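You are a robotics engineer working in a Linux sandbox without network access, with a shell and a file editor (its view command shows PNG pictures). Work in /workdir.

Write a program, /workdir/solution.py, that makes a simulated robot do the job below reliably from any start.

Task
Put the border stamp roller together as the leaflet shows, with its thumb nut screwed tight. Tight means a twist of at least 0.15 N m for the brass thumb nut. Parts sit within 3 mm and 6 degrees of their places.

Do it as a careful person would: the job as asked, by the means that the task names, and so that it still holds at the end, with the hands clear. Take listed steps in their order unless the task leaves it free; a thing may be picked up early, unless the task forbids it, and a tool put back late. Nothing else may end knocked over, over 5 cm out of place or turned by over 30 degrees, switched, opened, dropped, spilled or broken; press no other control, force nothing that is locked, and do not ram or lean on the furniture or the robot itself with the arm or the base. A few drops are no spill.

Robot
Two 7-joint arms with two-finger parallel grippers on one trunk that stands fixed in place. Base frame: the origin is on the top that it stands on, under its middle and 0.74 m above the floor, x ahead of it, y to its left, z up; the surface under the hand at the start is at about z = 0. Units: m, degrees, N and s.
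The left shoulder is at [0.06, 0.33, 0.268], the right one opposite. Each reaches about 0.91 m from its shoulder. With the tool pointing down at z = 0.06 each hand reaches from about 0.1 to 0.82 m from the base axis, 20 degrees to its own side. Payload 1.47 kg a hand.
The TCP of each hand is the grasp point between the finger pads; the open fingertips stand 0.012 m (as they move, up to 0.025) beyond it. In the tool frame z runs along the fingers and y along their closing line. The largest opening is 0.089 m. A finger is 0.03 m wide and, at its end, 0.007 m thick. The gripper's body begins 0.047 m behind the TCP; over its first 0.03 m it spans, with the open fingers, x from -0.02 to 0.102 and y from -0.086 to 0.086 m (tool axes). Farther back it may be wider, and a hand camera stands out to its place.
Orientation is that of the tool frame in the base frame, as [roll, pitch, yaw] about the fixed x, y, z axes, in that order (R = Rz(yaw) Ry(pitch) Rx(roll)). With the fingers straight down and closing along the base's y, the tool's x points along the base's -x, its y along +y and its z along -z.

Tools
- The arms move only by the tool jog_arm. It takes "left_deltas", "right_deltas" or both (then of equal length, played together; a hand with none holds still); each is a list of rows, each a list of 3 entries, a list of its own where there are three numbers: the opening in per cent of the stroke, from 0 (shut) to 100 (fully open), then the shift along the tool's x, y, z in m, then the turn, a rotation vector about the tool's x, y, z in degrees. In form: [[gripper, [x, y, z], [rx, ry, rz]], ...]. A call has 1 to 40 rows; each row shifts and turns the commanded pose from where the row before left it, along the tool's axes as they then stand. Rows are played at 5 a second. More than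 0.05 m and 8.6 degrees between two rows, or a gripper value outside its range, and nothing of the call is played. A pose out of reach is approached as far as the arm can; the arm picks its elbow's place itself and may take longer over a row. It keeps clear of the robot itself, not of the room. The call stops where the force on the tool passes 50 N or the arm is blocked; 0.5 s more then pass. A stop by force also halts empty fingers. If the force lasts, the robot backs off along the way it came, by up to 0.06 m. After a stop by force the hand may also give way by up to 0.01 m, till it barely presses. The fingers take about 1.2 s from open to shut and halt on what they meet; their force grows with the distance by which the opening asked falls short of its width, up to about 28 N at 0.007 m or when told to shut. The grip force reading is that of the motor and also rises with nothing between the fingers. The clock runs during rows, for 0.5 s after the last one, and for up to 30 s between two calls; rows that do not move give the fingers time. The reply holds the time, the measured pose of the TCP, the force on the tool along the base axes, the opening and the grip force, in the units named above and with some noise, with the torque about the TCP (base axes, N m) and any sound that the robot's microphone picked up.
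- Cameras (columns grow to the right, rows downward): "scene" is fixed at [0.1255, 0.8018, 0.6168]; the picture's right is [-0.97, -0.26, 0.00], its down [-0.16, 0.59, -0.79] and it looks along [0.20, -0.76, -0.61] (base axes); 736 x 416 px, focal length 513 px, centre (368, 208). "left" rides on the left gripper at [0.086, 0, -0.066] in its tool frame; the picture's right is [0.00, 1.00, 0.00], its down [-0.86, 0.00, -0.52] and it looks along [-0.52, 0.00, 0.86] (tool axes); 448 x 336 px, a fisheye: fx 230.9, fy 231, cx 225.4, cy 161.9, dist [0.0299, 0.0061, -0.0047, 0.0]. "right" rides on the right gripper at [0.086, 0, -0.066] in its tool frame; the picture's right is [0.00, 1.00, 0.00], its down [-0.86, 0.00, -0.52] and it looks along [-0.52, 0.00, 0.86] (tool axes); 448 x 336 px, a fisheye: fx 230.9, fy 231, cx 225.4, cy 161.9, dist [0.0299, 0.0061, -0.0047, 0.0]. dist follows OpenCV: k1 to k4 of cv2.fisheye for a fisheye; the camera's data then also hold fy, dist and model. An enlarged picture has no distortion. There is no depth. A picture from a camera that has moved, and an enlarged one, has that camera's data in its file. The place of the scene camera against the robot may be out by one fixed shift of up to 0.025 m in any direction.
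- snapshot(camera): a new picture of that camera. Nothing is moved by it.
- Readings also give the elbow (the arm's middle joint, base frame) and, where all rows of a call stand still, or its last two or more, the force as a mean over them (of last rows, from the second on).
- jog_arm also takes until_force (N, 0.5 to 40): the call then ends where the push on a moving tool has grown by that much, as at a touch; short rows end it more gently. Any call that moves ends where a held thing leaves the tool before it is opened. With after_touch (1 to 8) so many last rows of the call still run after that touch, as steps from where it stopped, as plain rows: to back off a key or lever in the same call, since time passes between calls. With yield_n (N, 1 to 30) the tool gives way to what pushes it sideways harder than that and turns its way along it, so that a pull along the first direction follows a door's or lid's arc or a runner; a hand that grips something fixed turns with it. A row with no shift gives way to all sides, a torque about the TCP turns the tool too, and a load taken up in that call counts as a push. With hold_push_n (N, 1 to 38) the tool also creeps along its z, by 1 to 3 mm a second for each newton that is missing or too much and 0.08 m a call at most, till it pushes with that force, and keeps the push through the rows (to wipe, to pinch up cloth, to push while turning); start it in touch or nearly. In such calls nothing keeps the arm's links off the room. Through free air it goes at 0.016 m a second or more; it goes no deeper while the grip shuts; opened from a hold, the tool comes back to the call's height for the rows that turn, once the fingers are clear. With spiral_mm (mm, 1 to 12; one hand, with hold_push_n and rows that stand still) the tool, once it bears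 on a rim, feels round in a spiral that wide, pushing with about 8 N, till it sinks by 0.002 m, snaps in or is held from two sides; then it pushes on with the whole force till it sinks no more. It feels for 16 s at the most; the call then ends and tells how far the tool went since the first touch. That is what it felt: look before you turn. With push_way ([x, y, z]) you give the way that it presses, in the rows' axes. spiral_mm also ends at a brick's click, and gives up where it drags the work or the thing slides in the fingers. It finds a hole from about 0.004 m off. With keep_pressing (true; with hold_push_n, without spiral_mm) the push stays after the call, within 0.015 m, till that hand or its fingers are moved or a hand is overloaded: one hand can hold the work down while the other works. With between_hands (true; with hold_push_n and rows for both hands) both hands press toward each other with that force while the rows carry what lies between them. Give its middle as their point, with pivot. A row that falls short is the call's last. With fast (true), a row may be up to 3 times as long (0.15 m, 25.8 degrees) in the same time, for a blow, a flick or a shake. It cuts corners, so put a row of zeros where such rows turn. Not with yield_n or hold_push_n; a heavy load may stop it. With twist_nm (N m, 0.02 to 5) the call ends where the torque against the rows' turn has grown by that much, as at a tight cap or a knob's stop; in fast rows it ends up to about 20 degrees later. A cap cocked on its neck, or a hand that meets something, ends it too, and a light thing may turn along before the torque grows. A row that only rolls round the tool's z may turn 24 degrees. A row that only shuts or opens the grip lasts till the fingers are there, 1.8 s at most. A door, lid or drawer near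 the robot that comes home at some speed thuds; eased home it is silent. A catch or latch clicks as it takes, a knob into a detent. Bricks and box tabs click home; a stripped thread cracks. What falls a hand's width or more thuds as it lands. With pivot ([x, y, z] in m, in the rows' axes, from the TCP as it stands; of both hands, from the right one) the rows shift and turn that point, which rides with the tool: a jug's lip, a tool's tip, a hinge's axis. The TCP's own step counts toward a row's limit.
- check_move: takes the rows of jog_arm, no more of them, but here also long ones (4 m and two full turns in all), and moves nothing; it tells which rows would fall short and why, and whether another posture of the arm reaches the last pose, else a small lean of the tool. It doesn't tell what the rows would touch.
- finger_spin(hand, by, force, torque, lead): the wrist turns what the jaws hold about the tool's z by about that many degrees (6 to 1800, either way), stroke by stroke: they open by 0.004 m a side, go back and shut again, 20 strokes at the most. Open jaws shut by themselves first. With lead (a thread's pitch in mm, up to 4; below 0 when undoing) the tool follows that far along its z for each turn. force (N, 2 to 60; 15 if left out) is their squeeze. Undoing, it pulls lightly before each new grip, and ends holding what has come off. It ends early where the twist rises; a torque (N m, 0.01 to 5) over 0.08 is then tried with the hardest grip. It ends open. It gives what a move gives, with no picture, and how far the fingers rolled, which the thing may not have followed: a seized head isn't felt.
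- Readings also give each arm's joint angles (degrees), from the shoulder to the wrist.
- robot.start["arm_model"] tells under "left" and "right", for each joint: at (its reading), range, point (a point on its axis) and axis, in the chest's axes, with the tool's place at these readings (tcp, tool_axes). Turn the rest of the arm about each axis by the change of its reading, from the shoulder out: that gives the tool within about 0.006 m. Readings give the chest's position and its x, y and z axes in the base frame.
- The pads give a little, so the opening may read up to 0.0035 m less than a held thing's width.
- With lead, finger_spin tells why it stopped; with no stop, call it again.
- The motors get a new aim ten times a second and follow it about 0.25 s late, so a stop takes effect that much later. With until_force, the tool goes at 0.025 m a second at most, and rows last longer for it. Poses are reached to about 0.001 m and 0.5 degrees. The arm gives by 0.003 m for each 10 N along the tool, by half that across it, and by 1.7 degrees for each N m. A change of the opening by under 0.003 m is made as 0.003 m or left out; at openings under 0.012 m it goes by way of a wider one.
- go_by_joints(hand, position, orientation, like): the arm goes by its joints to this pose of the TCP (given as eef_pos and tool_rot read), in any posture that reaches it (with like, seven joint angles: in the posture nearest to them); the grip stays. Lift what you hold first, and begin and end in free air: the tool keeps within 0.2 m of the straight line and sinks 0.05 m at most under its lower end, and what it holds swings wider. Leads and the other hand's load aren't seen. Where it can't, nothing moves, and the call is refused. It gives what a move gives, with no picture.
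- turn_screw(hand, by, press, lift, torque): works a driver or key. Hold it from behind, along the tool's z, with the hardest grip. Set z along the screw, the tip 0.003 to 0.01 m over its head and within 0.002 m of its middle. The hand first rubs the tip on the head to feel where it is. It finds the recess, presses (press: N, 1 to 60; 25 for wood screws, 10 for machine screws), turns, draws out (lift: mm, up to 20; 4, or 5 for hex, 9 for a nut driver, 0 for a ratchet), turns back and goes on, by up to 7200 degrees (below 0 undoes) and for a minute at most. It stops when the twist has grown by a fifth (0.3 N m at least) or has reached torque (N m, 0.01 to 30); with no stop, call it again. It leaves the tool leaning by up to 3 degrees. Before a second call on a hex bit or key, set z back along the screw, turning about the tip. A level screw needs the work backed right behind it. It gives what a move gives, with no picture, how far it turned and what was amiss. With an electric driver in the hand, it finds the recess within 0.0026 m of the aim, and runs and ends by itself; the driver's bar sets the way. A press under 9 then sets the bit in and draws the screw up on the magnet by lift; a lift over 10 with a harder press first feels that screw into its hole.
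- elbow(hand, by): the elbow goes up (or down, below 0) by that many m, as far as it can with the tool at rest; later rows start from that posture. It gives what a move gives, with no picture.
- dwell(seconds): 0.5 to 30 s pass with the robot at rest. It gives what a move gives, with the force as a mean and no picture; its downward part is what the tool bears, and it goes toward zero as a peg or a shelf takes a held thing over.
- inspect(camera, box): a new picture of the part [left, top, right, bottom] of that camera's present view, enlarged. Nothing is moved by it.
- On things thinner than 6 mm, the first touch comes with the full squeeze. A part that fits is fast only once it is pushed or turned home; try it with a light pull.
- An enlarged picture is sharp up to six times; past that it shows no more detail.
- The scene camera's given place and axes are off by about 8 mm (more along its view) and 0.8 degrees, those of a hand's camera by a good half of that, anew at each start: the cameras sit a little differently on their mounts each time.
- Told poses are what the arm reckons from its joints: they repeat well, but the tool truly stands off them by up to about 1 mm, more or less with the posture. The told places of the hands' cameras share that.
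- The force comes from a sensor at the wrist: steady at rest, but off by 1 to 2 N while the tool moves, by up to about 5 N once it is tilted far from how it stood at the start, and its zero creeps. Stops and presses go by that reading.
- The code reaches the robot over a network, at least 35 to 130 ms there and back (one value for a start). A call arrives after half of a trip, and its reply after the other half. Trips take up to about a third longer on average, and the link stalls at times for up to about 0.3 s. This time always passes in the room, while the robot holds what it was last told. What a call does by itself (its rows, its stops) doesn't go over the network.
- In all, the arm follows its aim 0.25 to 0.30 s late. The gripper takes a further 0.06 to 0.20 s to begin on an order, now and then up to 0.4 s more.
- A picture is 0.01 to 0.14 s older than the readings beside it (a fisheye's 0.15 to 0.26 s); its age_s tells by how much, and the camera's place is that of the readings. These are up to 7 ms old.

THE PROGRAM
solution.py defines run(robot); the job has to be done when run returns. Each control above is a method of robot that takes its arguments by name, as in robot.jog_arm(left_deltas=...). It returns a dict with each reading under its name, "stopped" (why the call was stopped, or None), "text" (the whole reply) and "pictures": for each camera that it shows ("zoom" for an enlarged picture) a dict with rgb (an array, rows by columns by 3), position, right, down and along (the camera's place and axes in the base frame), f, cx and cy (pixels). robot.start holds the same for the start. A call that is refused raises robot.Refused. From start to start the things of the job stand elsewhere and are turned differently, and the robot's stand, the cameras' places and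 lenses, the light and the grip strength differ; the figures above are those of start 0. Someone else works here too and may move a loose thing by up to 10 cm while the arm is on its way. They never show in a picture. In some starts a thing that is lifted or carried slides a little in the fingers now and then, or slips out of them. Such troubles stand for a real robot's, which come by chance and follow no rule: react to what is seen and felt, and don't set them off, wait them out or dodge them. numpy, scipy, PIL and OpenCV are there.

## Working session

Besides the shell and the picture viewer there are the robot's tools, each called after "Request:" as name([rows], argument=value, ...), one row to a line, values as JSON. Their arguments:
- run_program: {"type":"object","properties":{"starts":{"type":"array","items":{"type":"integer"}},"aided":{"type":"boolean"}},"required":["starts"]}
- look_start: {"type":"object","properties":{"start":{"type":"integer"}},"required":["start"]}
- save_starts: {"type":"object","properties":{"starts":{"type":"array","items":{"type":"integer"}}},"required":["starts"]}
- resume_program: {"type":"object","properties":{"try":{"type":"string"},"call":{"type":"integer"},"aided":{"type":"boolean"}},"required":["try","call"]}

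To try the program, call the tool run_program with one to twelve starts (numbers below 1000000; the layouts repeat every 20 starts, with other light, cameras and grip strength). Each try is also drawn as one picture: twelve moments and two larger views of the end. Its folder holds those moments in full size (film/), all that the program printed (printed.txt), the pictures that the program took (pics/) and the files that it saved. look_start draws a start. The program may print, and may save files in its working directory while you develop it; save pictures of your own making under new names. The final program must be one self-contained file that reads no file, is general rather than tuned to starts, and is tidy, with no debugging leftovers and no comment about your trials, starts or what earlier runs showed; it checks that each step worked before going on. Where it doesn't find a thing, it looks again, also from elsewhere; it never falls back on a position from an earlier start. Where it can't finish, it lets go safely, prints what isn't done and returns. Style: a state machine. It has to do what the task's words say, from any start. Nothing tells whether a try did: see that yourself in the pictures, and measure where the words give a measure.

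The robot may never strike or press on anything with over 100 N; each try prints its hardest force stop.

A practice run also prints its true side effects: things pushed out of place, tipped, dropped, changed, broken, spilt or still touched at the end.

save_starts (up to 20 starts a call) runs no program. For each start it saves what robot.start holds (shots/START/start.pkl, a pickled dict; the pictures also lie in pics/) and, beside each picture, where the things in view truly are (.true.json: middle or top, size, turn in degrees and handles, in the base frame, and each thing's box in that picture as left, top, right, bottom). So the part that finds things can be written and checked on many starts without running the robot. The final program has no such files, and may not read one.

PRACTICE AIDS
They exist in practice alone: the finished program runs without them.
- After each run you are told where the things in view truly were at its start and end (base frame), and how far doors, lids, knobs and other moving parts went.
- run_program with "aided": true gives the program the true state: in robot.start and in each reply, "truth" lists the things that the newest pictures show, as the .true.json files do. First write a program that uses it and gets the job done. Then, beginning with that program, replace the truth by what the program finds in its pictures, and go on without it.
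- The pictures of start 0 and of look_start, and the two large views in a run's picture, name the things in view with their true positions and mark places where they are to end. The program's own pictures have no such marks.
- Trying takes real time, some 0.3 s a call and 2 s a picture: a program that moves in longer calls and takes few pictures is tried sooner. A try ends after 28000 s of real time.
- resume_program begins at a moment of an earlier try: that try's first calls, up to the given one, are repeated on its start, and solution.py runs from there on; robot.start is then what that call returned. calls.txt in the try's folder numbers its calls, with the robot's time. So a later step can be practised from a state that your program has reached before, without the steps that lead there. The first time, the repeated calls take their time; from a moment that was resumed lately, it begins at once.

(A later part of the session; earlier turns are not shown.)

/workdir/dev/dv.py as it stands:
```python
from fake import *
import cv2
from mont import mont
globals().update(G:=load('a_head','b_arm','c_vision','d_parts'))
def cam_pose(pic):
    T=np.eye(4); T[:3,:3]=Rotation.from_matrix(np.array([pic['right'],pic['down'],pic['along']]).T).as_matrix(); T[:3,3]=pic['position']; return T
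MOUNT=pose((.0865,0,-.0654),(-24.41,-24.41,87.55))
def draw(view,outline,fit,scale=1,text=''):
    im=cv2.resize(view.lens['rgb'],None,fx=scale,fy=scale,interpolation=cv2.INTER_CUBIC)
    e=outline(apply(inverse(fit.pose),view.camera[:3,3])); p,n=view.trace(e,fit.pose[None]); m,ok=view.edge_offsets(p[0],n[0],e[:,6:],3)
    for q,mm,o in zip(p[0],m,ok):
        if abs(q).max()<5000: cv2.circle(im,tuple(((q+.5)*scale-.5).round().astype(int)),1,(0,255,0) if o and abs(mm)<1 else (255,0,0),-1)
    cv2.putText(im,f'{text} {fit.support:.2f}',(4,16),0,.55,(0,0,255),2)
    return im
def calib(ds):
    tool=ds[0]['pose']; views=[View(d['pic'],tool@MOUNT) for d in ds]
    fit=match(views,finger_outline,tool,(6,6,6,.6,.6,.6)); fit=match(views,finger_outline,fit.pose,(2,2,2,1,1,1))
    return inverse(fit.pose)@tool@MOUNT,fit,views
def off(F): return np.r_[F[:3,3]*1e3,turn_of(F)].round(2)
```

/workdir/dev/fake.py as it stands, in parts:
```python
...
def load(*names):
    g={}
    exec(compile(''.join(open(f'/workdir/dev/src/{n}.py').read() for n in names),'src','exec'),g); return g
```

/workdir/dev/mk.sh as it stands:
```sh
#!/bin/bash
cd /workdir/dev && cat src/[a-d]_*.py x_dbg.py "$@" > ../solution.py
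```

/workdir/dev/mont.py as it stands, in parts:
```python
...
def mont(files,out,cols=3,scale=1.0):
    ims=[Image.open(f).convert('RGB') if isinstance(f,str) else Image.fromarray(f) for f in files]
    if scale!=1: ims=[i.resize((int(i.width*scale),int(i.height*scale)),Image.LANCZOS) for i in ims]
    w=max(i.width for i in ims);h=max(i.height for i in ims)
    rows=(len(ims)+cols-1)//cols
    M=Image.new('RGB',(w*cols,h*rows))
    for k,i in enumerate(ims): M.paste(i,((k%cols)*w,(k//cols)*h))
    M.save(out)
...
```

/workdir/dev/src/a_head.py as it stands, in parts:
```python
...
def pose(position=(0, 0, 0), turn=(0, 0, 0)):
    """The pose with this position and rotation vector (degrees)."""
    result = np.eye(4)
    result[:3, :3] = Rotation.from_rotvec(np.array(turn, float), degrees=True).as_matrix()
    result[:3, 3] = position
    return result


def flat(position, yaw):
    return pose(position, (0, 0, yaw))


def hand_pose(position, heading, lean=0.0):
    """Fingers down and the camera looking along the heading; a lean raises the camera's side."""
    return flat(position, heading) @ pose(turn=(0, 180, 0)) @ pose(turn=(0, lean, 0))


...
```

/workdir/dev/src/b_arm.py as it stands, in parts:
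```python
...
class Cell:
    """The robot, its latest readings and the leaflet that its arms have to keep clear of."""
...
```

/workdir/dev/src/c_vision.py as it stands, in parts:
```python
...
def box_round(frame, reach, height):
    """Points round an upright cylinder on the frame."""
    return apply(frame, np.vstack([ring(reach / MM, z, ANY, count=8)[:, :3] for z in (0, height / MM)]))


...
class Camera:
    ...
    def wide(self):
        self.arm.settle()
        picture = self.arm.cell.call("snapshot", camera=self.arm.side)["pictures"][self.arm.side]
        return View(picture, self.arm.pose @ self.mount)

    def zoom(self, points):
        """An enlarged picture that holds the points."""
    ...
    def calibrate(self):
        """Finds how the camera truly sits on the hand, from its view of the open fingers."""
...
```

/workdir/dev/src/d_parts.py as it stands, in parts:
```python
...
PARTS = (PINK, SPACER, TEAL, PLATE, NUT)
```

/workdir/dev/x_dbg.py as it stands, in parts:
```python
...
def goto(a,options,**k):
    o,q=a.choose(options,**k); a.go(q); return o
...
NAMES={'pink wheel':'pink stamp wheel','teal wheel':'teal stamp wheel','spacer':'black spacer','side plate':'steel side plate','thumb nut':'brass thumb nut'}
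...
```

View /workdir/start0/pics/000_scene.png

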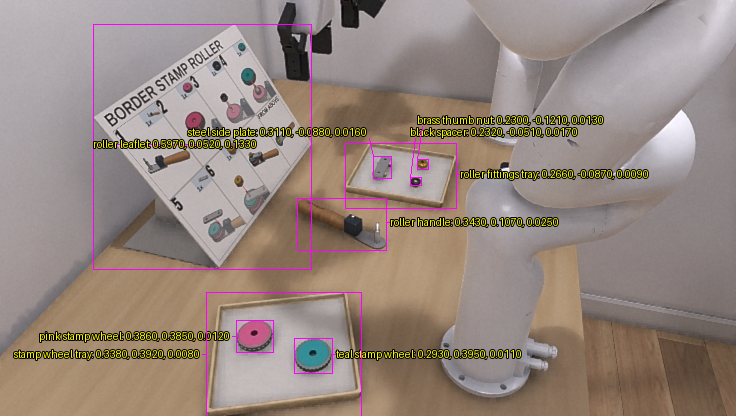

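```bash
cd /workdir; ls runs/004_start4 runs/004_start4/* | head -60; cat dev/x2.py dev/x_cam.py dev/fake.py dev/mont.py; cat shots/4/pics/*scene*.true.json | head -80
```

```text
runs/004_start4/calls.txt
runs/004_start4/d.pkl
runs/004_start4/film.png
runs/004_start4/printed.txt
runs/004_start4/solution.py

runs/004_start4:
calls.txt
d.pkl
film
film.png
pics
printed.txt
solution.py

runs/004_start4/film:
00_0s.png
01_0s.png
02_5s.png
03_5s.png
04_11s.png
05_11s.png
06_17s.png
07_17s.png
08_24s.png
09_24s.png
10_28s.png
11_28s.png

runs/004_start4/pics:
000_left.json
000_left.png
000_right.json
000_right.png
000_scene.json
000_scene.png
004_left.json
004_left.png
005_zoom.json
005_zoom.png
006_zoom.json
006_zoom.png
007_zoom.json
007_zoom.png
009_zoom.json
009_zoom.png
010_zoom.json
010_zoom.png
014_zoom.json
014_zoom.png
018_zoom.json
018_zoom.png
024_zoom.json
024_zoom.png
027_zoom.json
027_zoom.png
031_zoom.json
031_zoom.png
034_zoom.json
034_zoom.png
def run(robot):
    c=Cell(robot); setup(c); T=get_truth(robot); L,R=c.left,c.right
    print(L.mount,R.mount)
    try:
        goto(R,[[hand_pose((.35,-.3,.55),h)] for h in (-90,-60,-30)])
        goto(L,[[hand_pose((.27,.08,.36),0)]]); settle(L)
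        snap(L,'survey')
        for y in (-.19,.08,.35): zoom(L,'tile',[[x,y+d,0] for x in (.13,.5) for d in (-.17,.17)],0)
        for s in (-1,1): zoom(L,'finger',apply(L.pose,[[x,s*y,z] for x in (-.015,.015) for y in (.044,.052) for z in (.012,-.02)]),8)
        set_leaflet(c,T)
        for n,r in (('pink stamp wheel',.036),('teal stamp wheel',.036),('black spacer',.022),('brass thumb nut',.022),('steel side plate',.048)):
            p=np.array(T[n]['centre'])
            hs=range(0,360,20) if 'plate' not in n else (T[n]['yaw'],T[n]['yaw']+180)
            o=goto(L,[[hand_pose(p+[0,0,.075],h),hand_pose(p+[0,0,.02],h)] for h in hs]); settle(L)
            zoom(L,n,cube(p,r))
        h=T['roller handle']; H=flat(h['centre'][:2]+[0],h['yaw'])@pose((-.081,0,0))
        b=apply(H,[.052,0,.033])
        o=goto(L,[[hand_pose(b+[0,0,.08],h['yaw']+k),hand_pose(b,h['yaw']+k)] for k in (0,180)]); settle(L)
        zoom(L,'handle',apply(H,[[x,y,z] for x in (-.025,.08) for y in (-.025,.025) for z in (0,.05)]))
        snap(L,'handlefish')
    except Setback as e: print('SETBACK',e)
    print(c.readings['text'][-200:])
    pickle.dump((T,robot.start['pictures'],D),open('d.pkl','wb'))
import pickle,time
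np.set_printoptions(precision=4,suppress=True,linewidth=200)
D=[]
def cam_pose(pic):
    T=np.eye(4); T[:3,:3]=Rotation.from_matrix(np.array([pic['right'],pic['down'],pic['along']]).T).as_matrix(); T[:3,3]=pic['position']; return T
def fish(lens,v):
    r=np.hypot(v[...,0],v[...,1]).clip(1e-9); th=np.arctan2(r,v[...,2]); k=lens['dist']
    td=th*(1+k[0]*th**2+k[1]*th**4+k[2]*th**6)
    return np.stack([lens['cx']+lens['f']*td*v[...,0]/r,lens['cy']+lens['fy']*td*v[...,1]/r],-1)
def setup(c):
    for a in (c.left,c.right):
        a.lens=c.robot.start['pictures'][a.side]; a.mount=inverse(a.pose)@cam_pose(a.lens)
def zoom(a,tag,pts,pad=4):
    u=fish(a.lens,apply(inverse(a.pose@a.mount),pts)); lo=u.min(0)-pad; hi=u.max(0)+pad
    h,w=a.lens['rgb'].shape[:2]
    box=[int(max(0,lo[0])),int(max(0,lo[1])),int(min(w,hi[0])),int(min(h,hi[1]))]
    z=a.cell.robot.inspect(camera=a.side,box=box)['pictures']['zoom']
    D.append(dict(tag=tag,side=a.side,pose=a.pose,width=a.width,pic=z,box=box)); return z
def snap(a,tag):
    z=a.cell.robot.snapshot(camera=a.side)['pictures'][a.side]
    D.append(dict(tag=tag,side=a.side,pose=a.pose,width=a.width,pic=z)); return z
def cube(p,r,h=0.01):
    return np.array(p)+np.array([[r*np.cos(a),r*np.sin(a),z] for a in np.arange(8)*np.pi/4 for z in (-h,h)])
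def goto(a,options,**k):
    t=time.time(); o,q=a.choose(options,**k); t1=time.time(); t0=a.cell.readings['time_s']; a.go(q)
    e=inverse(o[0])@a.pose
    print(a.side,'go',o[0][:3,3],'q',np.degrees(q).round(),'dq',np.degrees(a.posture-q).round(1),'err',(e[:3,3]*1e3).round(1),turn_of(e).round(2),'sim',round(a.cell.readings['time_s']-t0,1),'plan',round(t1-t,2),'real',round(time.time()-t1,1))
    return o
def settle(a): a.cell.call('dwell',seconds=0.5)
def get_truth(robot):
    T={t['name']:t for t in robot.start['truth']}
    return T
def set_leaflet(c,T):
    l=T['roller leaflet']; c.leaflet_foot=flat(l['centre'][:2]+[0],l['yaw']+90)@pose((-0.0965,0,0))
import pickle,sys,json,time
import numpy as np
np.set_printoptions(precision=4,suppress=True,linewidth=200)
class Fake:
    class Refused(Exception): pass
    def __init__(s,i): s.start=pickle.load(open(f'/workdir/shots/{i}/start.pkl','rb'))
def truth(i):
    T={}
    for c in ['scene','left','right']:
        for t in json.load(open(f'/workdir/shots/{i}/pics/000_{c}.true.json'))['things']: T[t['name']]=t
    return T
def load(*names):
    g={}
    exec(compile(''.join(open(f'/workdir/dev/src/{n}.py').read() for n in names),'src','exec'),g); return g
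import sys
from PIL import Image
def mont(files,out,cols=3,scale=1.0):
    ims=[Image.open(f).convert('RGB') if isinstance(f,str) else Image.fromarray(f) for f in files]
    if scale!=1: ims=[i.resize((int(i.width*scale),int(i.height*scale)),Image.LANCZOS) for i in ims]
    w=max(i.width for i in ims);h=max(i.height for i in ims)
    rows=(len(ims)+cols-1)//cols
    M=Image.new('RGB',(w*cols,h*rows))
    for k,i in enumerate(ims): M.paste(i,((k%cols)*w,(k//cols)*h))
    M.save(out)
if __name__=='__main__':
    mont(sys.argv[4:],sys.argv[1],int(sys.argv[2]),float(sys.argv[3]))
{"time_s": 0.0, "things": [{"name": "roller handle", "centre": [0.341, 0.151, 0.025], "size": [0.194, 0.032, 0.049], "yaw": -55.0, "tilt": 0, "foot_top_z": [0.0, 0.049], "box": [301, 109, 405, 152]}, {"name": "pink stamp wheel", "centre": [0.364, 0.376, 0.012], "size": [0.052, 0.052, 0.012], "yaw": -100.0, "tilt": 0, "foot_top_z": [0.006, 0.018], "box": [224, 65, 253, 94]}, {"name": "black spacer", "centre": [0.302, -0.117, 0.017], "size": [0.022, 0.022, 0.006], "yaw": -62.0, "tilt": 0, "foot_top_z": [0.014, 0.02], "box": [482, 190, 495, 203]}, {"name": "teal stamp wheel", "centre": [0.29, 0.435, 0.011], "size": [0.052, 0.052, 0.01], "yaw": -100.0, "tilt": 0, "foot_top_z": [0.006, 0.016], "box": [179, 92, 209, 121]}, {"name": "steel side plate", "centre": [0.389, -0.11, 0.016], "size": [0.078, 0.022, 0.004], "yaw": -62.0, "tilt": 0, "foot_top_z": [0.014, 0.018], "box": [477, 141, 521, 159]}, {"name": "brass thumb nut", "centre": [0.335, -0.179, 0.013], "size": [0.024, 0.024, 0.014], "yaw": -62.0, "tilt": 0, "foot_top_z": [0.006, 0.02], "box": [519, 183, 534, 197]}, {"name": "roller leaflet", "centre": [0.605, 0.097, 0.133], "size": [0.42, 0.193, 0.265], "yaw": -89.0, "tilt": 0, "foot_top_z": [0.0, 0.265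], "box": [302, 0, 565, 90]}, {"name": "roller fittings tray", "centre": [0.35, -0.131, 0.009], "size": [0.18, 0.2, 0.017], "yaw": -62.0, "tilt": 0, "foot_top_z": [0.0, 0.017], "box": [443, 113, 564, 238]}, {"name": "stamp wheel tray", "centre": [0.326, 0.408, 0.008], "size": [0.18, 0.2, 0.016], "yaw": -100.0, "tilt": 0, "foot_top_z": [0.0, 0.016], "box": [144, 25, 285, 164]}]}
```

```bash
cd /workdir; python3 dev/mont.py dev/a.png 2 1.3 runs/004_start4/pics/004_left.png runs/004_start4/pics/005_zoom.png runs/004_start4/pics/006_zoom.png runs/004_start4/pics/007_zoom.png; cat runs/004_start4/pics/005_zoom.json; cat runs/004_start4/pics/004_left.json
```

```text
{"position": [0.1841, 0.0793, 0.4255], "right": [-0.0017, 1.0, -0.0033], "down": [0.8578, 0.0032, 0.5141], "along": [0.5141, -0.002, -0.8578], "f": 364.1, "cx": 517.1, "cy": 398.5, "age_s": 0.238}{"position": [0.1841, 0.0793, 0.4255], "right": [-0.0017, 1.0, -0.0033], "down": [0.8578, 0.0032, 0.5141], "along": [0.5141, -0.002, -0.8578], "f": 230.9, "cx": 225.4, "cy": 161.9, "fy": 231.0, "dist": [0.0299, 0.0061, -0.0047, 0.0], "model": "fisheye", "age_s": 0.255}
```

View /workdir/dev/a.png

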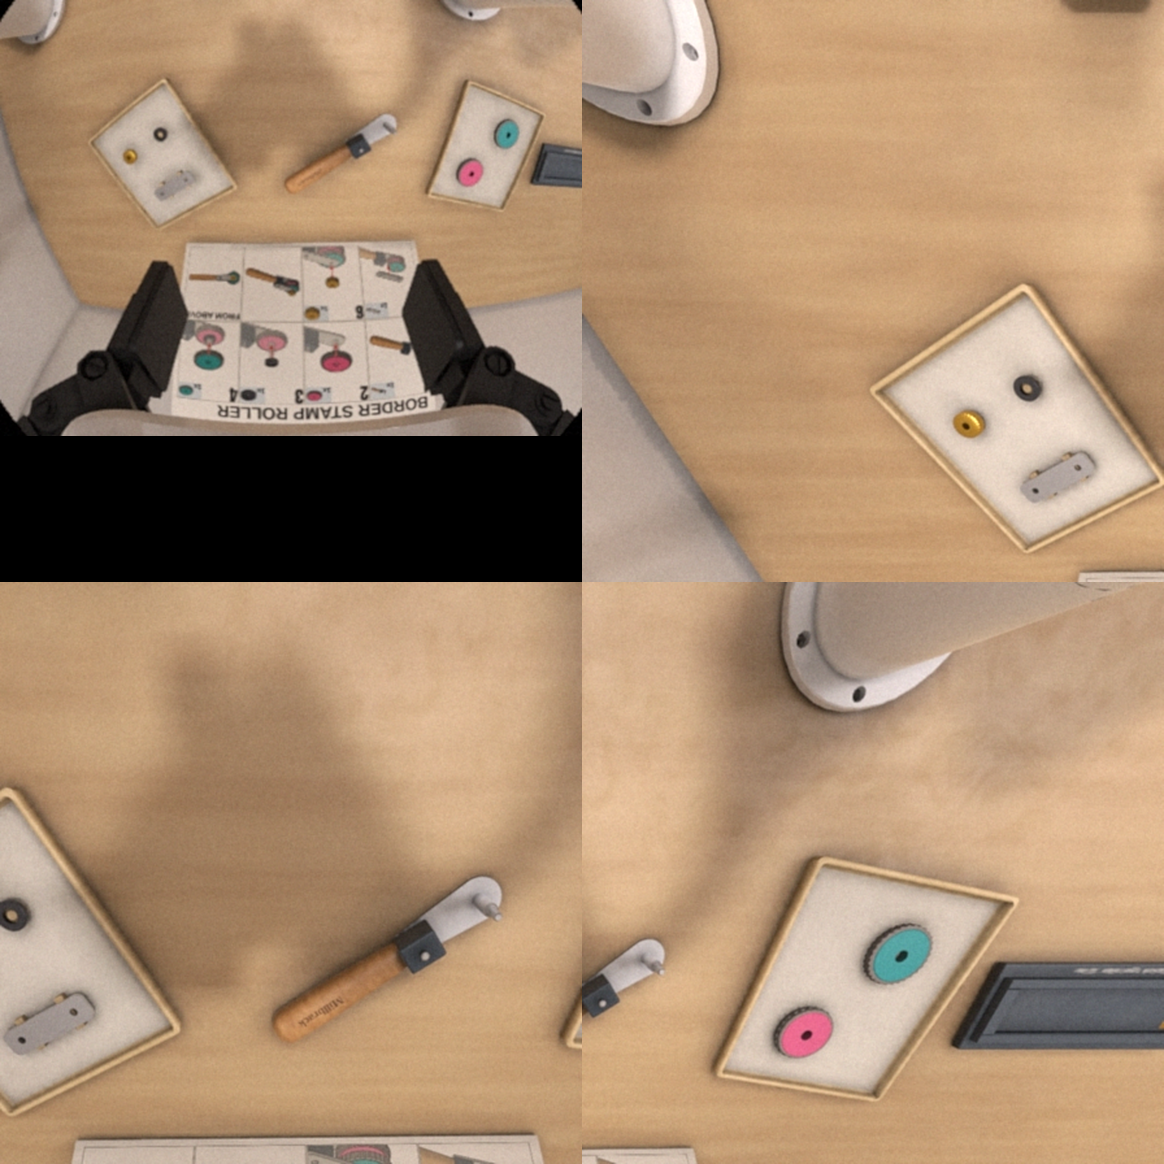

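```bash
cd /workdir/dev; cat > x10.py <<'EOF'
def run(robot):
    c=Cell(robot); T={t['name']:t for t in robot.start['truth']}; L,R=c.left,c.right; D={}
    try:
        goto(R,[[hand_pose((.35,-.3,.55),h)] for h in (-90,-60,-30)])
        goto(L,[[hand_pose((.27,.08,.36),0)]])
        L.camera.calibrate()
        v=L.camera.wide(); D['wide']=(v.lens,v.camera)
        for t in c.readings['truth']: T[t['name']]=t
        for p in PARTS:
            t=T[NAMES[p.name]]; v=L.camera.zoom(box_round(pose(np.array(t['centre'])*[1,1,0]),p.length/2+.015,.02)); D[p.name]=(v.lens,v.camera)
        h=T['roller handle']; H=flat(h['centre'][:2]+[0],h['yaw'])@pose((-.081,0,0))
        v=L.camera.zoom(box_round(H@pose((.03,0,0)),.07,.05)); D['handle']=(v.lens,v.camera)
    except Setback as e: print('SETBACK',e)
    pickle.dump((T,D),open('d.pkl','wb'))
EOF
./mk.sh x10.py
```

```text
(no output)
```

Request:
run_program(starts=[20,21,22,23,24,25,26,27,28,29,30,31], aided=true)

```text
start 20: the program ran to its end; ended at 7 s after 13 calls; force stops 0; side effects: none; picture: runs/014_start20/film.png
truly, at the start (base frame, m): roller handle middle [0.343, 0.107, 0.025], turned -19.0 degrees; pink stamp wheel middle [0.386, 0.385, 0.012], turned -67.0 degrees; black spacer middle [0.232, -0.051, 0.017], turned -91.0 degrees; teal stamp wheel middle [0.293, 0.395, 0.011], turned -67.0 degrees; steel side plate middle [0.311, -0.088, 0.016], turned -91.0 degrees; brass thumb nut middle [0.23, -0.121, 0.013], turned -91.0 degrees; roller fittings tray middle [0.266, -0.087, 0.009], turned -91.0 degrees; roller leaflet middle [0.597, 0.052, 0.133], turned -92.0 degrees; stamp wheel tray middle [0.338, 0.392, 0.008], turned -67.0 degrees
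truly, at the end (base frame, m): roller handle middle [0.343, 0.107, 0.025], turned -19.0 degrees; pink stamp wheel middle [0.386, 0.385, 0.012], turned -67.0 degrees; black spacer middle [0.232, -0.051, 0.017], turned -91.0 degrees; teal stamp wheel middle [0.293, 0.395, 0.011], turned -67.0 degrees; steel side plate middle [0.311, -0.088, 0.016], turned -91.0 degrees; brass thumb nut middle [0.23, -0.121, 0.013], turned -91.0 degrees; roller fittings tray middle [0.266, -0.087, 0.009], turned -91.0 degrees; roller leaflet middle [0.597, 0.052, 0.133], turned -92.0 degrees

start 21: the program ran to its end; ended at 7 s after 13 calls; force stops 0; side effects: none; picture: runs/014_start21/film.png
truly, at the start (base frame, m): roller handle middle [0.264, 0.119, 0.025], turned -1.0 degrees; pink stamp wheel middle [0.318, 0.333, 0.012], turned -101.0 degrees; black spacer middle [0.256, -0.012, 0.017], turned -83.0 degrees; teal stamp wheel middle [0.246, 0.393, 0.011], turned -101.0 degrees; steel side plate middle [0.34, -0.038, 0.016], turned -83.0 degrees; brass thumb nut middle [0.264, -0.082, 0.013], turned -83.0 degrees; roller leaflet middle [0.584, 0.158, 0.133], turned -99.0 degrees; stamp wheel tray middle [0.282, 0.366, 0.008], turned -101.0 degrees; roller fittings tray middle [0.295, -0.043, 0.009], turned -83.0 degrees
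truly, at the end (base frame, m): roller handle middle [0.264, 0.119, 0.025], turned -1.0 degrees; pink stamp wheel middle [0.318, 0.333, 0.012], turned -101.0 degrees; black spacer middle [0.256, -0.012, 0.017], turned -83.0 degrees; teal stamp wheel middle [0.246, 0.393, 0.011], turned -101.0 degrees; steel side plate middle [0.34, -0.038, 0.016], turned -83.0 degrees; brass thumb nut middle [0.264, -0.082, 0.013], turned -83.0 degrees; roller fittings tray middle [0.295, -0.043, 0.009], turned -83.0 degrees; roller leaflet middle [0.584, 0.158, 0.133], turned -99.0 degrees

start 22: the program ran to its end; ended at 5 s after 12 calls; force stops 0; side effects: none; picture: runs/014_start22/film.png
truly, at the start (base frame, m): roller handle middle [0.27, 0.061, 0.025], turned 71.0 degrees; pink stamp wheel middle [0.293, 0.266, 0.012], turned -89.0 degrees; black spacer middle [0.194, -0.144, 0.017], turned -79.0 degrees; teal stamp wheel middle [0.21, 0.31, 0.011], turned -89.0 degrees; steel side plate middle [0.279, -0.164, 0.016], turned -79.0 degrees; brass thumb nut middle [0.207, -0.213, 0.013], turned -79.0 degrees; roller leaflet middle [0.487, 0.03, 0.133], turned -94.0 degrees; roller fittings tray middle [0.235, -0.172, 0.009], turned -79.0 degrees; stamp wheel tray middle [0.251, 0.29, 0.008], turned -89.0 degrees
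truly, at the end (base frame, m): roller handle middle [0.27, 0.061, 0.025], turned 71.0 degrees; pink stamp wheel middle [0.293, 0.266, 0.012], turned -89.0 degrees; black spacer middle [0.194, -0.144, 0.017], turned -79.0 degrees; teal stamp wheel middle [0.21, 0.31, 0.011], turned -89.0 degrees; steel side plate middle [0.279, -0.164, 0.016], turned -79.0 degrees; brass thumb nut middle [0.207, -0.213, 0.013], turned -79.0 degrees; roller leaflet middle [0.487, 0.03, 0.133], turned -94.0 degrees; stamp wheel tray middle [0.251, 0.29, 0.008], turned -89.0 degrees; roller fittings tray middle [0.235, -0.172, 0.009], turned -79.0 degrees

start 23: the program ran to its end; ended at 11 s after 18 calls; force stops 0; side effects: none; picture: runs/014_start23/film.png
truly, at the start (base frame, m): roller handle middle [0.183, 0.177, 0.025], turned -71.0 degrees; pink stamp wheel middle [0.31, 0.386, 0.012], turned -81.0 degrees; black spacer middle [0.203, -0.053, 0.017], turned -115.0 degrees; teal stamp wheel middle [0.222, 0.417, 0.011], turned -81.0 degrees; steel side plate middle [0.26, -0.118, 0.016], turned -115.0 degrees; brass thumb nut middle [0.173, -0.116, 0.013], turned -115.0 degrees; roller leaflet middle [0.474, 0.072, 0.133], turned -90.0 degrees; stamp wheel tray middle [0.264, 0.404, 0.008], turned -81.0 degrees; roller fittings tray middle [0.22, -0.099, 0.009], turned -115.0 degrees
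truly, at the end (base frame, m): roller handle middle [0.183, 0.177, 0.025], turned -71.0 degrees; pink stamp wheel middle [0.31, 0.386, 0.012], turned -81.0 degrees; black spacer middle [0.203, -0.053, 0.017], turned -115.0 degrees; teal stamp wheel middle [0.222, 0.417, 0.011], turned -81.0 degrees; steel side plate middle [0.26, -0.118, 0.016], turned -115.0 degrees; brass thumb nut middle [0.173, -0.116, 0.013], turned -115.0 degrees; roller leaflet middle [0.474, 0.072, 0.133], turned -90.0 degrees; roller fittings tray middle [0.22, -0.099, 0.009], turned -115.0 degrees

start 24: the program ran to its end; ended at 6 s after 12 calls; force stops 0; side effects: none; picture: runs/014_start24/film.png
truly, at the start (base frame, m): roller handle middle [0.341, 0.151, 0.025], turned -55.0 degrees; pink stamp wheel middle [0.363, 0.376, 0.012], turned -100.0 degrees; black spacer middle [0.302, -0.117, 0.017], turned -62.0 degrees; teal stamp wheel middle [0.29, 0.435, 0.011], turned -100.0 degrees; steel side plate middle [0.39, -0.11, 0.016], turned -62.0 degrees; brass thumb nut middle [0.335, -0.178, 0.013], turned -62.0 degrees; roller leaflet middle [0.605, 0.097, 0.133], turned -89.0 degrees; roller fittings tray middle [0.35, -0.131, 0.009], turned -62.0 degrees; stamp wheel tray middle [0.326, 0.408, 0.008], turned -100.0 degrees
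truly, at the end (base frame, m): roller handle middle [0.341, 0.151, 0.025], turned -55.0 degrees; pink stamp wheel middle [0.363, 0.376, 0.012], turned -100.0 degrees; black spacer middle [0.302, -0.117, 0.017], turned -62.0 degrees; teal stamp wheel middle [0.29, 0.435, 0.011], turned -100.0 degrees; steel side plate middle [0.39, -0.11, 0.016], turned -62.0 degrees; brass thumb nut middle [0.335, -0.178, 0.013], turned -62.0 degrees; roller fittings tray middle [0.35, -0.131, 0.009], turned -62.0 degrees; roller leaflet middle [0.605, 0.097, 0.133], turned -89.0 degrees

start 25: the program ran to its end; ended at 9 s after 12 calls; force stops 0; side effects: none; picture: runs/014_start25/film.png
truly, at the start (base frame, m): roller handle middle [0.272, 0.074, 0.025], turned 10.0 degrees; pink stamp wheel middle [0.307, 0.282, 0.012], turned -80.0 degrees; black spacer middle [0.224, -0.218, 0.017], turned -68.0 degrees; teal stamp wheel middle [0.219, 0.312, 0.011], turned -80.0 degrees; steel side plate middle [0.312, -0.22, 0.016], turned -68.0 degrees; brass thumb nut middle [0.251, -0.283, 0.013], turned -68.0 degrees; roller leaflet middle [0.518, -0.059, 0.133], turned -89.0 degrees; roller fittings tray middle [0.27, -0.237, 0.009], turned -68.0 degrees; stamp wheel tray middle [0.262, 0.299, 0.008], turned -80.0 degrees
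truly, at the end (base frame, m): roller handle middle [0.272, 0.074, 0.025], turned 10.0 degrees; pink stamp wheel middle [0.307, 0.282, 0.012], turned -80.0 degrees; black spacer middle [0.224, -0.218, 0.017], turned -68.0 degrees; teal stamp wheel middle [0.219, 0.312, 0.011], turned -80.0 degrees; steel side plate middle [0.312, -0.22, 0.016], turned -68.0 degrees; brass thumb nut middle [0.251, -0.283, 0.013], turned -68.0 degrees; roller leaflet middle [0.518, -0.059, 0.133], turned -89.0 degrees; stamp wheel tray middle [0.262, 0.299, 0.008], turned -80.0 degrees

start 26: the program ran to its end; ended at 12 s after 18 calls; force stops 0; side effects: none; picture: runs/014_start26/film.png
truly, at the start (base frame, m): roller handle middle [0.337, 0.193, 0.025], turned -153.0 degrees; pink stamp wheel middle [0.41, 0.341, 0.012], turned -99.0 degrees; black spacer middle [0.248, -0.066, 0.017], turned -69.0 degrees; teal stamp wheel middle [0.336, 0.399, 0.011], turned -99.0 degrees; steel side plate middle [0.336, -0.07, 0.016], turned -69.0 degrees; brass thumb nut middle [0.274, -0.131, 0.013], turned -69.0 degrees; stamp wheel tray middle [0.372, 0.373, 0.008], turned -99.0 degrees; roller leaflet middle [0.6, 0.158, 0.133], turned -89.0 degrees; roller fittings tray middle [0.294, -0.086, 0.009], turned -69.0 degrees
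truly, at the end (base frame, m): roller handle middle [0.337, 0.193, 0.025], turned -153.0 degrees; pink stamp wheel middle [0.41, 0.341, 0.012], turned -99.0 degrees; black spacer middle [0.248, -0.066, 0.017], turned -69.0 degrees; teal stamp wheel middle [0.336, 0.399, 0.011], turned -99.0 degrees; steel side plate middle [0.336, -0.07, 0.016], turned -69.0 degrees; brass thumb nut middle [0.274, -0.131, 0.013], turned -69.0 degrees; roller fittings tray middle [0.294, -0.086, 0.009], turned -69.0 degrees; roller leaflet middle [0.6, 0.158, 0.133], turned -89.0 degrees

start 27: the program ran to its end; ended at 5 s after 12 calls; force stops 0; side effects: none; picture: runs/014_start27/film.png
truly, at the start (base frame, m): roller handle middle [0.228, 0.053, 0.025], turned 25.0 degrees; pink stamp wheel middle [0.354, 0.273, 0.012], turned -100.0 degrees; black spacer middle [0.264, -0.136, 0.017], turned -89.0 degrees; teal stamp wheel middle [0.281, 0.331, 0.011], turned -100.0 degrees; steel side plate middle [0.345, -0.17, 0.016], turned -89.0 degrees; brass thumb nut middle [0.265, -0.206, 0.013], turned -89.0 degrees; roller leaflet middle [0.547, 0.112, 0.133], turned -91.0 degrees; roller fittings tray middle [0.3, -0.17, 0.009], turned -89.0 degrees; stamp wheel tray middle [0.317, 0.305, 0.008], turned -100.0 degrees
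truly, at the end (base frame, m): roller handle middle [0.228, 0.053, 0.025], turned 25.0 degrees; pink stamp wheel middle [0.354, 0.273, 0.012], turned -100.0 degrees; black spacer middle [0.264, -0.136, 0.017], turned -89.0 degrees; teal stamp wheel middle [0.281, 0.331, 0.011], turned -100.0 degrees; steel side plate middle [0.345, -0.17, 0.016], turned -89.0 degrees; brass thumb nut middle [0.265, -0.206, 0.013], turned -89.0 degrees; roller leaflet middle [0.547, 0.112, 0.133], turned -91.0 degrees; stamp wheel tray middle [0.317, 0.305, 0.008], turned -100.0 degrees; roller fittings tray middle [0.3, -0.17, 0.009], turned -89.0 degrees

start 28: the program ran to its end; ended at 13 s after 18 calls; force stops 0; side effects: none; picture: runs/014_start28/film.png
truly, at the start (base frame, m): roller handle middle [0.351, 0.114, 0.025], turned 17.0 degrees; pink stamp wheel middle [0.399, 0.338, 0.012], turned -101.0 degrees; black spacer middle [0.252, -0.085, 0.017], turned -120.0 degrees; teal stamp wheel middle [0.327, 0.397, 0.011], turned -101.0 degrees; steel side plate middle [0.304, -0.155, 0.016], turned -120.0 degrees; brass thumb nut middle [0.218, -0.145, 0.013], turned -120.0 degrees; roller leaflet middle [0.596, 0.148, 0.133], turned -90.0 degrees; roller fittings tray middle [0.265, -0.132, 0.009], turned -120.0 degrees; stamp wheel tray middle [0.362, 0.37, 0.008], turned -101.0 degrees
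truly, at the end (base frame, m): roller handle middle [0.351, 0.114, 0.025], turned 17.0 degrees; pink stamp wheel middle [0.399, 0.338, 0.012], turned -101.0 degrees; black spacer middle [0.252, -0.085, 0.017], turned -120.0 degrees; teal stamp wheel middle [0.327, 0.397, 0.011], turned -101.0 degrees; steel side plate middle [0.304, -0.155, 0.016], turned -120.0 degrees; brass thumb nut middle [0.218, -0.145, 0.013], turned -120.0 degrees; roller fittings tray middle [0.265, -0.132, 0.009], turned -120.0 degrees; roller leaflet middle [0.596, 0.148, 0.133], turned -90.0 degrees

start 29: the program ran to its end; ended at 11 s after 17 calls; force stops 0; side effects: none; picture: runs/014_start29/film.png
truly, at the start (base frame, m): roller handle middle [0.323, 0.201, 0.025], turned 33.0 degrees; pink stamp wheel middle [0.385, 0.397, 0.012], turned -91.0 degrees; black spacer middle [0.246, -0.023, 0.017], turned -99.0 degrees; teal stamp wheel middle [0.303, 0.443, 0.011], turned -91.0 degrees; steel side plate middle [0.319, -0.07, 0.016], turned -99.0 degrees; brass thumb nut middle [0.235, -0.092, 0.013], turned -99.0 degrees; stamp wheel tray middle [0.343, 0.423, 0.008], turned -91.0 degrees; roller leaflet middle [0.607, 0.166, 0.133], turned -89.0 degrees; roller fittings tray middle [0.275, -0.063, 0.009], turned -99.0 degrees; iron type holder middle [0.34, 0.64, 0.011], turned -90.0 degrees
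truly, at the end (base frame, m): roller handle middle [0.323, 0.201, 0.025], turned 33.0 degrees; pink stamp wheel middle [0.385, 0.397, 0.012], turned -91.0 degrees; black spacer middle [0.246, -0.023, 0.017], turned -99.0 degrees; teal stamp wheel middle [0.303, 0.443, 0.011], turned -91.0 degrees; steel side plate middle [0.319, -0.07, 0.016], turned -99.0 degrees; brass thumb nut middle [0.235, -0.092, 0.013], turned -99.0 degrees; roller fittings tray middle [0.275, -0.063, 0.009], turned -99.0 degrees; roller leaflet middle [0.607, 0.166, 0.133], turned -89.0 degrees

start 30: the program ran to its end; ended at 7 s after 13 calls; force stops 0; side effects: none; picture: runs/014_start30/film.png
truly, at the start (base frame, m): roller handle middle [0.316, 0.088, 0.025], turned -29.0 degrees; pink stamp wheel middle [0.365, 0.274, 0.012], turned -90.0 degrees; black spacer middle [0.284, -0.097, 0.017], turned -82.0 degrees; teal stamp wheel middle [0.283, 0.319, 0.011], turned -90.0 degrees; steel side plate middle [0.368, -0.12, 0.016], turned -82.0 degrees; brass thumb nut middle [0.295, -0.166, 0.013], turned -82.0 degrees; roller leaflet middle [0.555, 0.074, 0.133], turned -91.0 degrees; roller fittings tray middle [0.324, -0.126, 0.009], turned -82.0 degrees; stamp wheel tray middle [0.323, 0.299, 0.008], turned -90.0 degrees
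truly, at the end (base frame, m): roller handle middle [0.316, 0.088, 0.025], turned -29.0 degrees; pink stamp wheel middle [0.365, 0.274, 0.012], turned -90.0 degrees; black spacer middle [0.284, -0.097, 0.017], turned -82.0 degrees; teal stamp wheel middle [0.283, 0.319, 0.011], turned -90.0 degrees; steel side plate middle [0.368, -0.12, 0.016], turned -82.0 degrees; brass thumb nut middle [0.295, -0.166, 0.013], turned -82.0 degrees; roller leaflet middle [0.555, 0.074, 0.133], turned -91.0 degrees; roller fittings tray middle [0.324, -0.126, 0.009], turned -82.0 degrees; stamp wheel tray middle [0.323, 0.299, 0.008], turned -90.0 degrees

start 31: the program ran to its end; ended at 7 s after 13 calls; force stops 0; side effects: none; picture: runs/014_start31/film.png
truly, at the start (base frame, m): roller handle middle [0.27, 0.128, 0.025], turned -167.0 degrees; pink stamp wheel middle [0.314, 0.341, 0.012], turned -75.0 degrees; black spacer middle [0.201, -0.112, 0.017], turned -56.0 degrees; teal stamp wheel middle [0.224, 0.364, 0.011], turned -75.0 degrees; steel side plate middle [0.287, -0.097, 0.016], turned -56.0 degrees; brass thumb nut middle [0.24, -0.17, 0.013], turned -56.0 degrees; roller leaflet middle [0.5, 0.14, 0.133], turned -90.0 degrees; roller fittings tray middle [0.249, -0.122, 0.009], turned -56.0 degrees; stamp wheel tray middle [0.267, 0.355, 0.008], turned -75.0 degrees
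truly, at the end (base frame, m): roller handle middle [0.27, 0.128, 0.025], turned -167.0 degrees; pink stamp wheel middle [0.314, 0.341, 0.012], turned -75.0 degrees; black spacer middle [0.201, -0.112, 0.017], turned -56.0 degrees; teal stamp wheel middle [0.224, 0.364, 0.011], turned -75.0 degrees; steel side plate middle [0.287, -0.097, 0.016], turned -56.0 degrees; brass thumb nut middle [0.24, -0.17, 0.013], turned -56.0 degrees; roller leaflet middle [0.5, 0.14, 0.133], turned -90.0 degrees; roller fittings tray middle [0.249, -0.122, 0.009], turned -56.0 degrees; stamp wheel tray middle [0.267, 0.355, 0.008], turned -75.0 degrees
```

Request:
run_program(starts=[32,33,34,35,36,37,38,39], aided=true)

```text
start 32: the program ran to its end; ended at 10 s after 17 calls; force stops 0; side effects: none; picture: runs/015_start32/film.png
truly, at the start (base frame, m): roller handle middle [0.294, 0.172, 0.025], turned 100.0 degrees; pink stamp wheel middle [0.271, 0.378, 0.012], turned -93.0 degrees; black spacer middle [0.22, -0.075, 0.017], turned -94.0 degrees; teal stamp wheel middle [0.191, 0.427, 0.011], turned -93.0 degrees; steel side plate middle [0.297, -0.116, 0.016], turned -94.0 degrees; brass thumb nut middle [0.215, -0.145, 0.013], turned -94.0 degrees; roller leaflet middle [0.496, 0.071, 0.133], turned -86.0 degrees; roller fittings tray middle [0.252, -0.113, 0.009], turned -94.0 degrees; stamp wheel tray middle [0.23, 0.405, 0.008], turned -93.0 degrees
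truly, at the end (base frame, m): roller handle middle [0.294, 0.172, 0.025], turned 100.0 degrees; pink stamp wheel middle [0.271, 0.378, 0.012], turned -93.0 degrees; black spacer middle [0.22, -0.075, 0.017], turned -94.0 degrees; teal stamp wheel middle [0.191, 0.427, 0.011], turned -93.0 degrees; steel side plate middle [0.297, -0.116, 0.016], turned -94.0 degrees; brass thumb nut middle [0.215, -0.145, 0.013], turned -94.0 degrees; roller leaflet middle [0.496, 0.071, 0.133], turned -86.0 degrees; roller fittings tray middle [0.252, -0.113, 0.009], turned -94.0 degrees

start 33: the program ran to its end; ended at 7 s after 13 calls; force stops 0; side effects: none; picture: runs/015_start33/film.png
truly, at the start (base frame, m): roller handle middle [0.254, 0.102, 0.025], turned 89.0 degrees; pink stamp wheel middle [0.313, 0.302, 0.012], turned -94.0 degrees; black spacer middle [0.276, -0.084, 0.017], turned -98.0 degrees; teal stamp wheel middle [0.234, 0.352, 0.011], turned -94.0 degrees; steel side plate middle [0.35, -0.13, 0.016], turned -98.0 degrees; brass thumb nut middle [0.266, -0.153, 0.013], turned -98.0 degrees; roller leaflet middle [0.545, 0.062, 0.133], turned -92.0 degrees; roller fittings tray middle [0.305, -0.124, 0.009], turned -98.0 degrees; stamp wheel tray middle [0.273, 0.33, 0.008], turned -94.0 degrees
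truly, at the end (base frame, m): roller handle middle [0.254, 0.102, 0.025], turned 89.0 degrees; pink stamp wheel middle [0.313, 0.302, 0.012], turned -94.0 degrees; black spacer middle [0.276, -0.084, 0.017], turned -98.0 degrees; teal stamp wheel middle [0.234, 0.352, 0.011], turned -94.0 degrees; steel side plate middle [0.35, -0.13, 0.016], turned -98.0 degrees; brass thumb nut middle [0.266, -0.153, 0.013], turned -98.0 degrees; roller leaflet middle [0.545, 0.062, 0.133], turned -92.0 degrees; roller fittings tray middle [0.305, -0.124, 0.009], turned -98.0 degrees; stamp wheel tray middle [0.273, 0.33, 0.008], turned -94.0 degrees

start 34: the program ran to its end; ended at 7 s after 13 calls; force stops 0; side effects: none; picture: runs/015_start34/film.png
truly, at the start (base frame, m): roller handle middle [0.34, 0.135, 0.025], turned -18.0 degrees; pink stamp wheel middle [0.344, 0.334, 0.012], turned -87.0 degrees; black spacer middle [0.304, -0.028, 0.017], turned -123.0 degrees; teal stamp wheel middle [0.26, 0.375, 0.011], turned -87.0 degrees; steel side plate middle [0.352, -0.101, 0.016], turned -123.0 degrees; brass thumb nut middle [0.266, -0.087, 0.013], turned -123.0 degrees; roller fittings tray middle [0.314, -0.077, 0.009], turned -123.0 degrees; roller leaflet middle [0.603, 0.157, 0.133], turned -87.0 degrees; stamp wheel tray middle [0.301, 0.357, 0.008], turned -87.0 degrees
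truly, at the end (base frame, m): roller handle middle [0.34, 0.135, 0.025], turned -18.0 degrees; pink stamp wheel middle [0.344, 0.334, 0.012], turned -87.0 degrees; black spacer middle [0.304, -0.028, 0.017], turned -123.0 degrees; teal stamp wheel middle [0.26, 0.375, 0.011], turned -87.0 degrees; steel side plate middle [0.352, -0.101, 0.016], turned -123.0 degrees; brass thumb nut middle [0.266, -0.087, 0.013], turned -123.0 degrees; roller fittings tray middle [0.314, -0.077, 0.009], turned -123.0 degrees; roller leaflet middle [0.603, 0.157, 0.133], turned -87.0 degrees

start 35: the program ran to its end; ended at 6 s after 12 calls; force stops 0; side effects: none; picture: runs/015_start35/film.png
truly, at the start (base frame, m): roller handle middle [0.425, 0.056, 0.025], turned -83.0 degrees; pink stamp wheel middle [0.339, 0.274, 0.012], turned -79.0 degrees; black spacer middle [0.215, -0.089, 0.017], turned -76.0 degrees; teal stamp wheel middle [0.25, 0.303, 0.011], turned -79.0 degrees; steel side plate middle [0.301, -0.104, 0.016], turned -76.0 degrees; brass thumb nut middle [0.231, -0.157, 0.013], turned -76.0 degrees; roller leaflet middle [0.569, 0.082, 0.133], turned -91.0 degrees; roller fittings tray middle [0.257, -0.115, 0.009], turned -76.0 degrees; stamp wheel tray middle [0.293, 0.291, 0.008], turned -79.0 degrees
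truly, at the end (base frame, m): roller handle middle [0.425, 0.056, 0.025], turned -83.0 degrees; pink stamp wheel middle [0.339, 0.274, 0.012], turned -79.0 degrees; black spacer middle [0.215, -0.089, 0.017], turned -76.0 degrees; teal stamp wheel middle [0.25, 0.303, 0.011], turned -79.0 degrees; steel side plate middle [0.301, -0.104, 0.016], turned -76.0 degrees; brass thumb nut middle [0.231, -0.157, 0.013], turned -76.0 degrees; roller leaflet middle [0.569, 0.082, 0.133], turned -91.0 degrees; roller fittings tray middle [0.257, -0.115, 0.009], turned -76.0 degrees; stamp wheel tray middle [0.293, 0.291, 0.008], turned -79.0 degrees

start 36: the program ran to its end; ended at 7 s after 13 calls; force stops 0; side effects: none; picture: runs/015_start36/film.png
truly, at the start (base frame, m): roller handle middle [0.243, 0.077, 0.025], turned -15.0 degrees; pink stamp wheel middle [0.282, 0.282, 0.012], turned -93.0 degrees; black spacer middle [0.217, -0.094, 0.017], turned -120.0 degrees; teal stamp wheel middle [0.202, 0.331, 0.011], turned -93.0 degrees; steel side plate middle [0.269, -0.164, 0.016], turned -120.0 degrees; brass thumb nut middle [0.182, -0.155, 0.013], turned -120.0 degrees; roller leaflet middle [0.566, 0.037, 0.133], turned -90.0 degrees; roller fittings tray middle [0.23, -0.142, 0.009], turned -120.0 degrees; stamp wheel tray middle [0.241, 0.309, 0.008], turned -93.0 degrees
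truly, at the end (base frame, m): roller handle middle [0.243, 0.077, 0.025], turned -15.0 degrees; pink stamp wheel middle [0.282, 0.282, 0.012], turned -93.0 degrees; black spacer middle [0.217, -0.094, 0.017], turned -120.0 degrees; teal stamp wheel middle [0.202, 0.331, 0.011], turned -93.0 degrees; steel side plate middle [0.269, -0.164, 0.016], turned -120.0 degrees; brass thumb nut middle [0.182, -0.155, 0.013], turned -120.0 degrees; roller leaflet middle [0.566, 0.037, 0.133], turned -90.0 degrees; roller fittings tray middle [0.23, -0.142, 0.009], turned -120.0 degrees; stamp wheel tray middle [0.241, 0.309, 0.008], turned -93.0 degrees

start 37: the program ran to its end; ended at 7 s after 13 calls; force stops 0; side effects: none; picture: runs/015_start37/film.png
truly, at the start (base frame, m): roller handle middle [0.282, 0.101, 0.025], turned -50.0 degrees; pink stamp wheel middle [0.406, 0.359, 0.012], turned -84.0 degrees; black spacer middle [0.212, -0.093, 0.017], turned -81.0 degrees; teal stamp wheel middle [0.32, 0.396, 0.011], turned -84.0 degrees; steel side plate middle [0.296, -0.114, 0.016], turned -81.0 degrees; brass thumb nut middle [0.223, -0.162, 0.013], turned -81.0 degrees; roller leaflet middle [0.528, 0.013, 0.133], turned -100.0 degrees; stamp wheel tray middle [0.362, 0.38, 0.008], turned -84.0 degrees; roller fittings tray middle [0.252, -0.122, 0.009], turned -81.0 degrees
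truly, at the end (base frame, m): roller handle middle [0.282, 0.101, 0.025], turned -50.0 degrees; pink stamp wheel middle [0.406, 0.359, 0.012], turned -84.0 degrees; black spacer middle [0.212, -0.093, 0.017], turned -81.0 degrees; teal stamp wheel middle [0.32, 0.396, 0.011], turned -84.0 degrees; steel side plate middle [0.296, -0.114, 0.016], turned -81.0 degrees; brass thumb nut middle [0.223, -0.162, 0.013], turned -81.0 degrees; roller leaflet middle [0.528, 0.013, 0.133], turned -100.0 degrees; roller fittings tray middle [0.252, -0.122, 0.009], turned -81.0 degrees

start 38: the program ran to its end; ended at 6 s after 12 calls; force stops 0; side effects: none; picture: runs/015_start38/film.png
truly, at the start (base frame, m): roller handle middle [0.368, 0.079, 0.025], turned -145.0 degrees; pink stamp wheel middle [0.342, 0.306, 0.012], turned -75.0 degrees; black spacer middle [0.328, -0.101, 0.017], turned -96.0 degrees; teal stamp wheel middle [0.251, 0.327, 0.011], turned -75.0 degrees; steel side plate middle [0.404, -0.144, 0.016], turned -96.0 degrees; brass thumb nut middle [0.32, -0.171, 0.013], turned -96.0 degrees; roller fittings tray middle [0.359, -0.139, 0.009], turned -96.0 degrees; roller leaflet middle [0.607, 0.123, 0.133], turned -87.0 degrees; stamp wheel tray middle [0.295, 0.319, 0.008], turned -75.0 degrees
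truly, at the end (base frame, m): roller handle middle [0.368, 0.079, 0.025], turned -145.0 degrees; pink stamp wheel middle [0.342, 0.306, 0.012], turned -75.0 degrees; black spacer middle [0.328, -0.101, 0.017], turned -96.0 degrees; teal stamp wheel middle [0.251, 0.327, 0.011], turned -75.0 degrees; steel side plate middle [0.404, -0.144, 0.016], turned -96.0 degrees; brass thumb nut middle [0.32, -0.171, 0.013], turned -96.0 degrees; roller fittings tray middle [0.359, -0.139, 0.009], turned -96.0 degrees; stamp wheel tray middle [0.295, 0.319, 0.008], turned -75.0 degrees; roller leaflet middle [0.607, 0.123, 0.133], turned -87.0 degrees

start 39: the program ran to its end; ended at 7 s after 13 calls; force stops 0; side effects: none; picture: runs/015_start39/film.png
truly, at the start (base frame, m): roller handle middle [0.275, 0.11, 0.025], turned -6.0 degrees; pink stamp wheel middle [0.371, 0.313, 0.012], turned -104.0 degrees; black spacer middle [0.319, -0.061, 0.017], turned -96.0 degrees; teal stamp wheel middle [0.302, 0.377, 0.011], turned -104.0 degrees; steel side plate middle [0.395, -0.105, 0.016], turned -96.0 degrees; brass thumb nut middle [0.311, -0.13, 0.013], turned -96.0 degrees; roller fittings tray middle [0.35, -0.099, 0.009], turned -96.0 degrees; roller leaflet middle [0.593, 0.086, 0.133], turned -85.0 degrees; stamp wheel tray middle [0.336, 0.348, 0.008], turned -104.0 degrees
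truly, at the end (base frame, m): roller handle middle [0.275, 0.11, 0.025], turned -6.0 degrees; pink stamp wheel middle [0.371, 0.313, 0.012], turned -104.0 degrees; black spacer middle [0.319, -0.061, 0.017], turned -96.0 degrees; teal stamp wheel middle [0.302, 0.377, 0.011], turned -104.0 degrees; steel side plate middle [0.395, -0.105, 0.016], turned -96.0 degrees; brass thumb nut middle [0.311, -0.13, 0.013], turned -96.0 degrees; roller fittings tray middle [0.35, -0.099, 0.009], turned -96.0 degrees; roller leaflet middle [0.593, 0.086, 0.133], turned -85.0 degrees; stamp wheel tray middle [0.336, 0.348, 0.008], turned -104.0 degrees
```

```bash
cd /workdir/dev; cat > sv.py <<'EOF'
from dv import *
import glob
def data():
    out={}
    for f in sorted(glob.glob('/workdir/runs/01[45]_start*/d.pkl')):
        out[int(f.split('start')[1].split('/')[0])]=pickle.load(open(f,'rb'))
    return out
NAMES={'pink wheel':'pink stamp wheel','teal wheel':'teal stamp wheel','spacer':'black spacer','side plate':'steel side plate','thumb nut':'brass thumb nut'}
if __name__=='__main__':
    D=data(); print([k for k in D if 'wide' not in D[k][1]])
    mont([D[k][1]['wide'][0]['rgb'][:270] for k in D],'a.png',4,1.0)
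EOF
python3 sv.py
```

```text
[]
```

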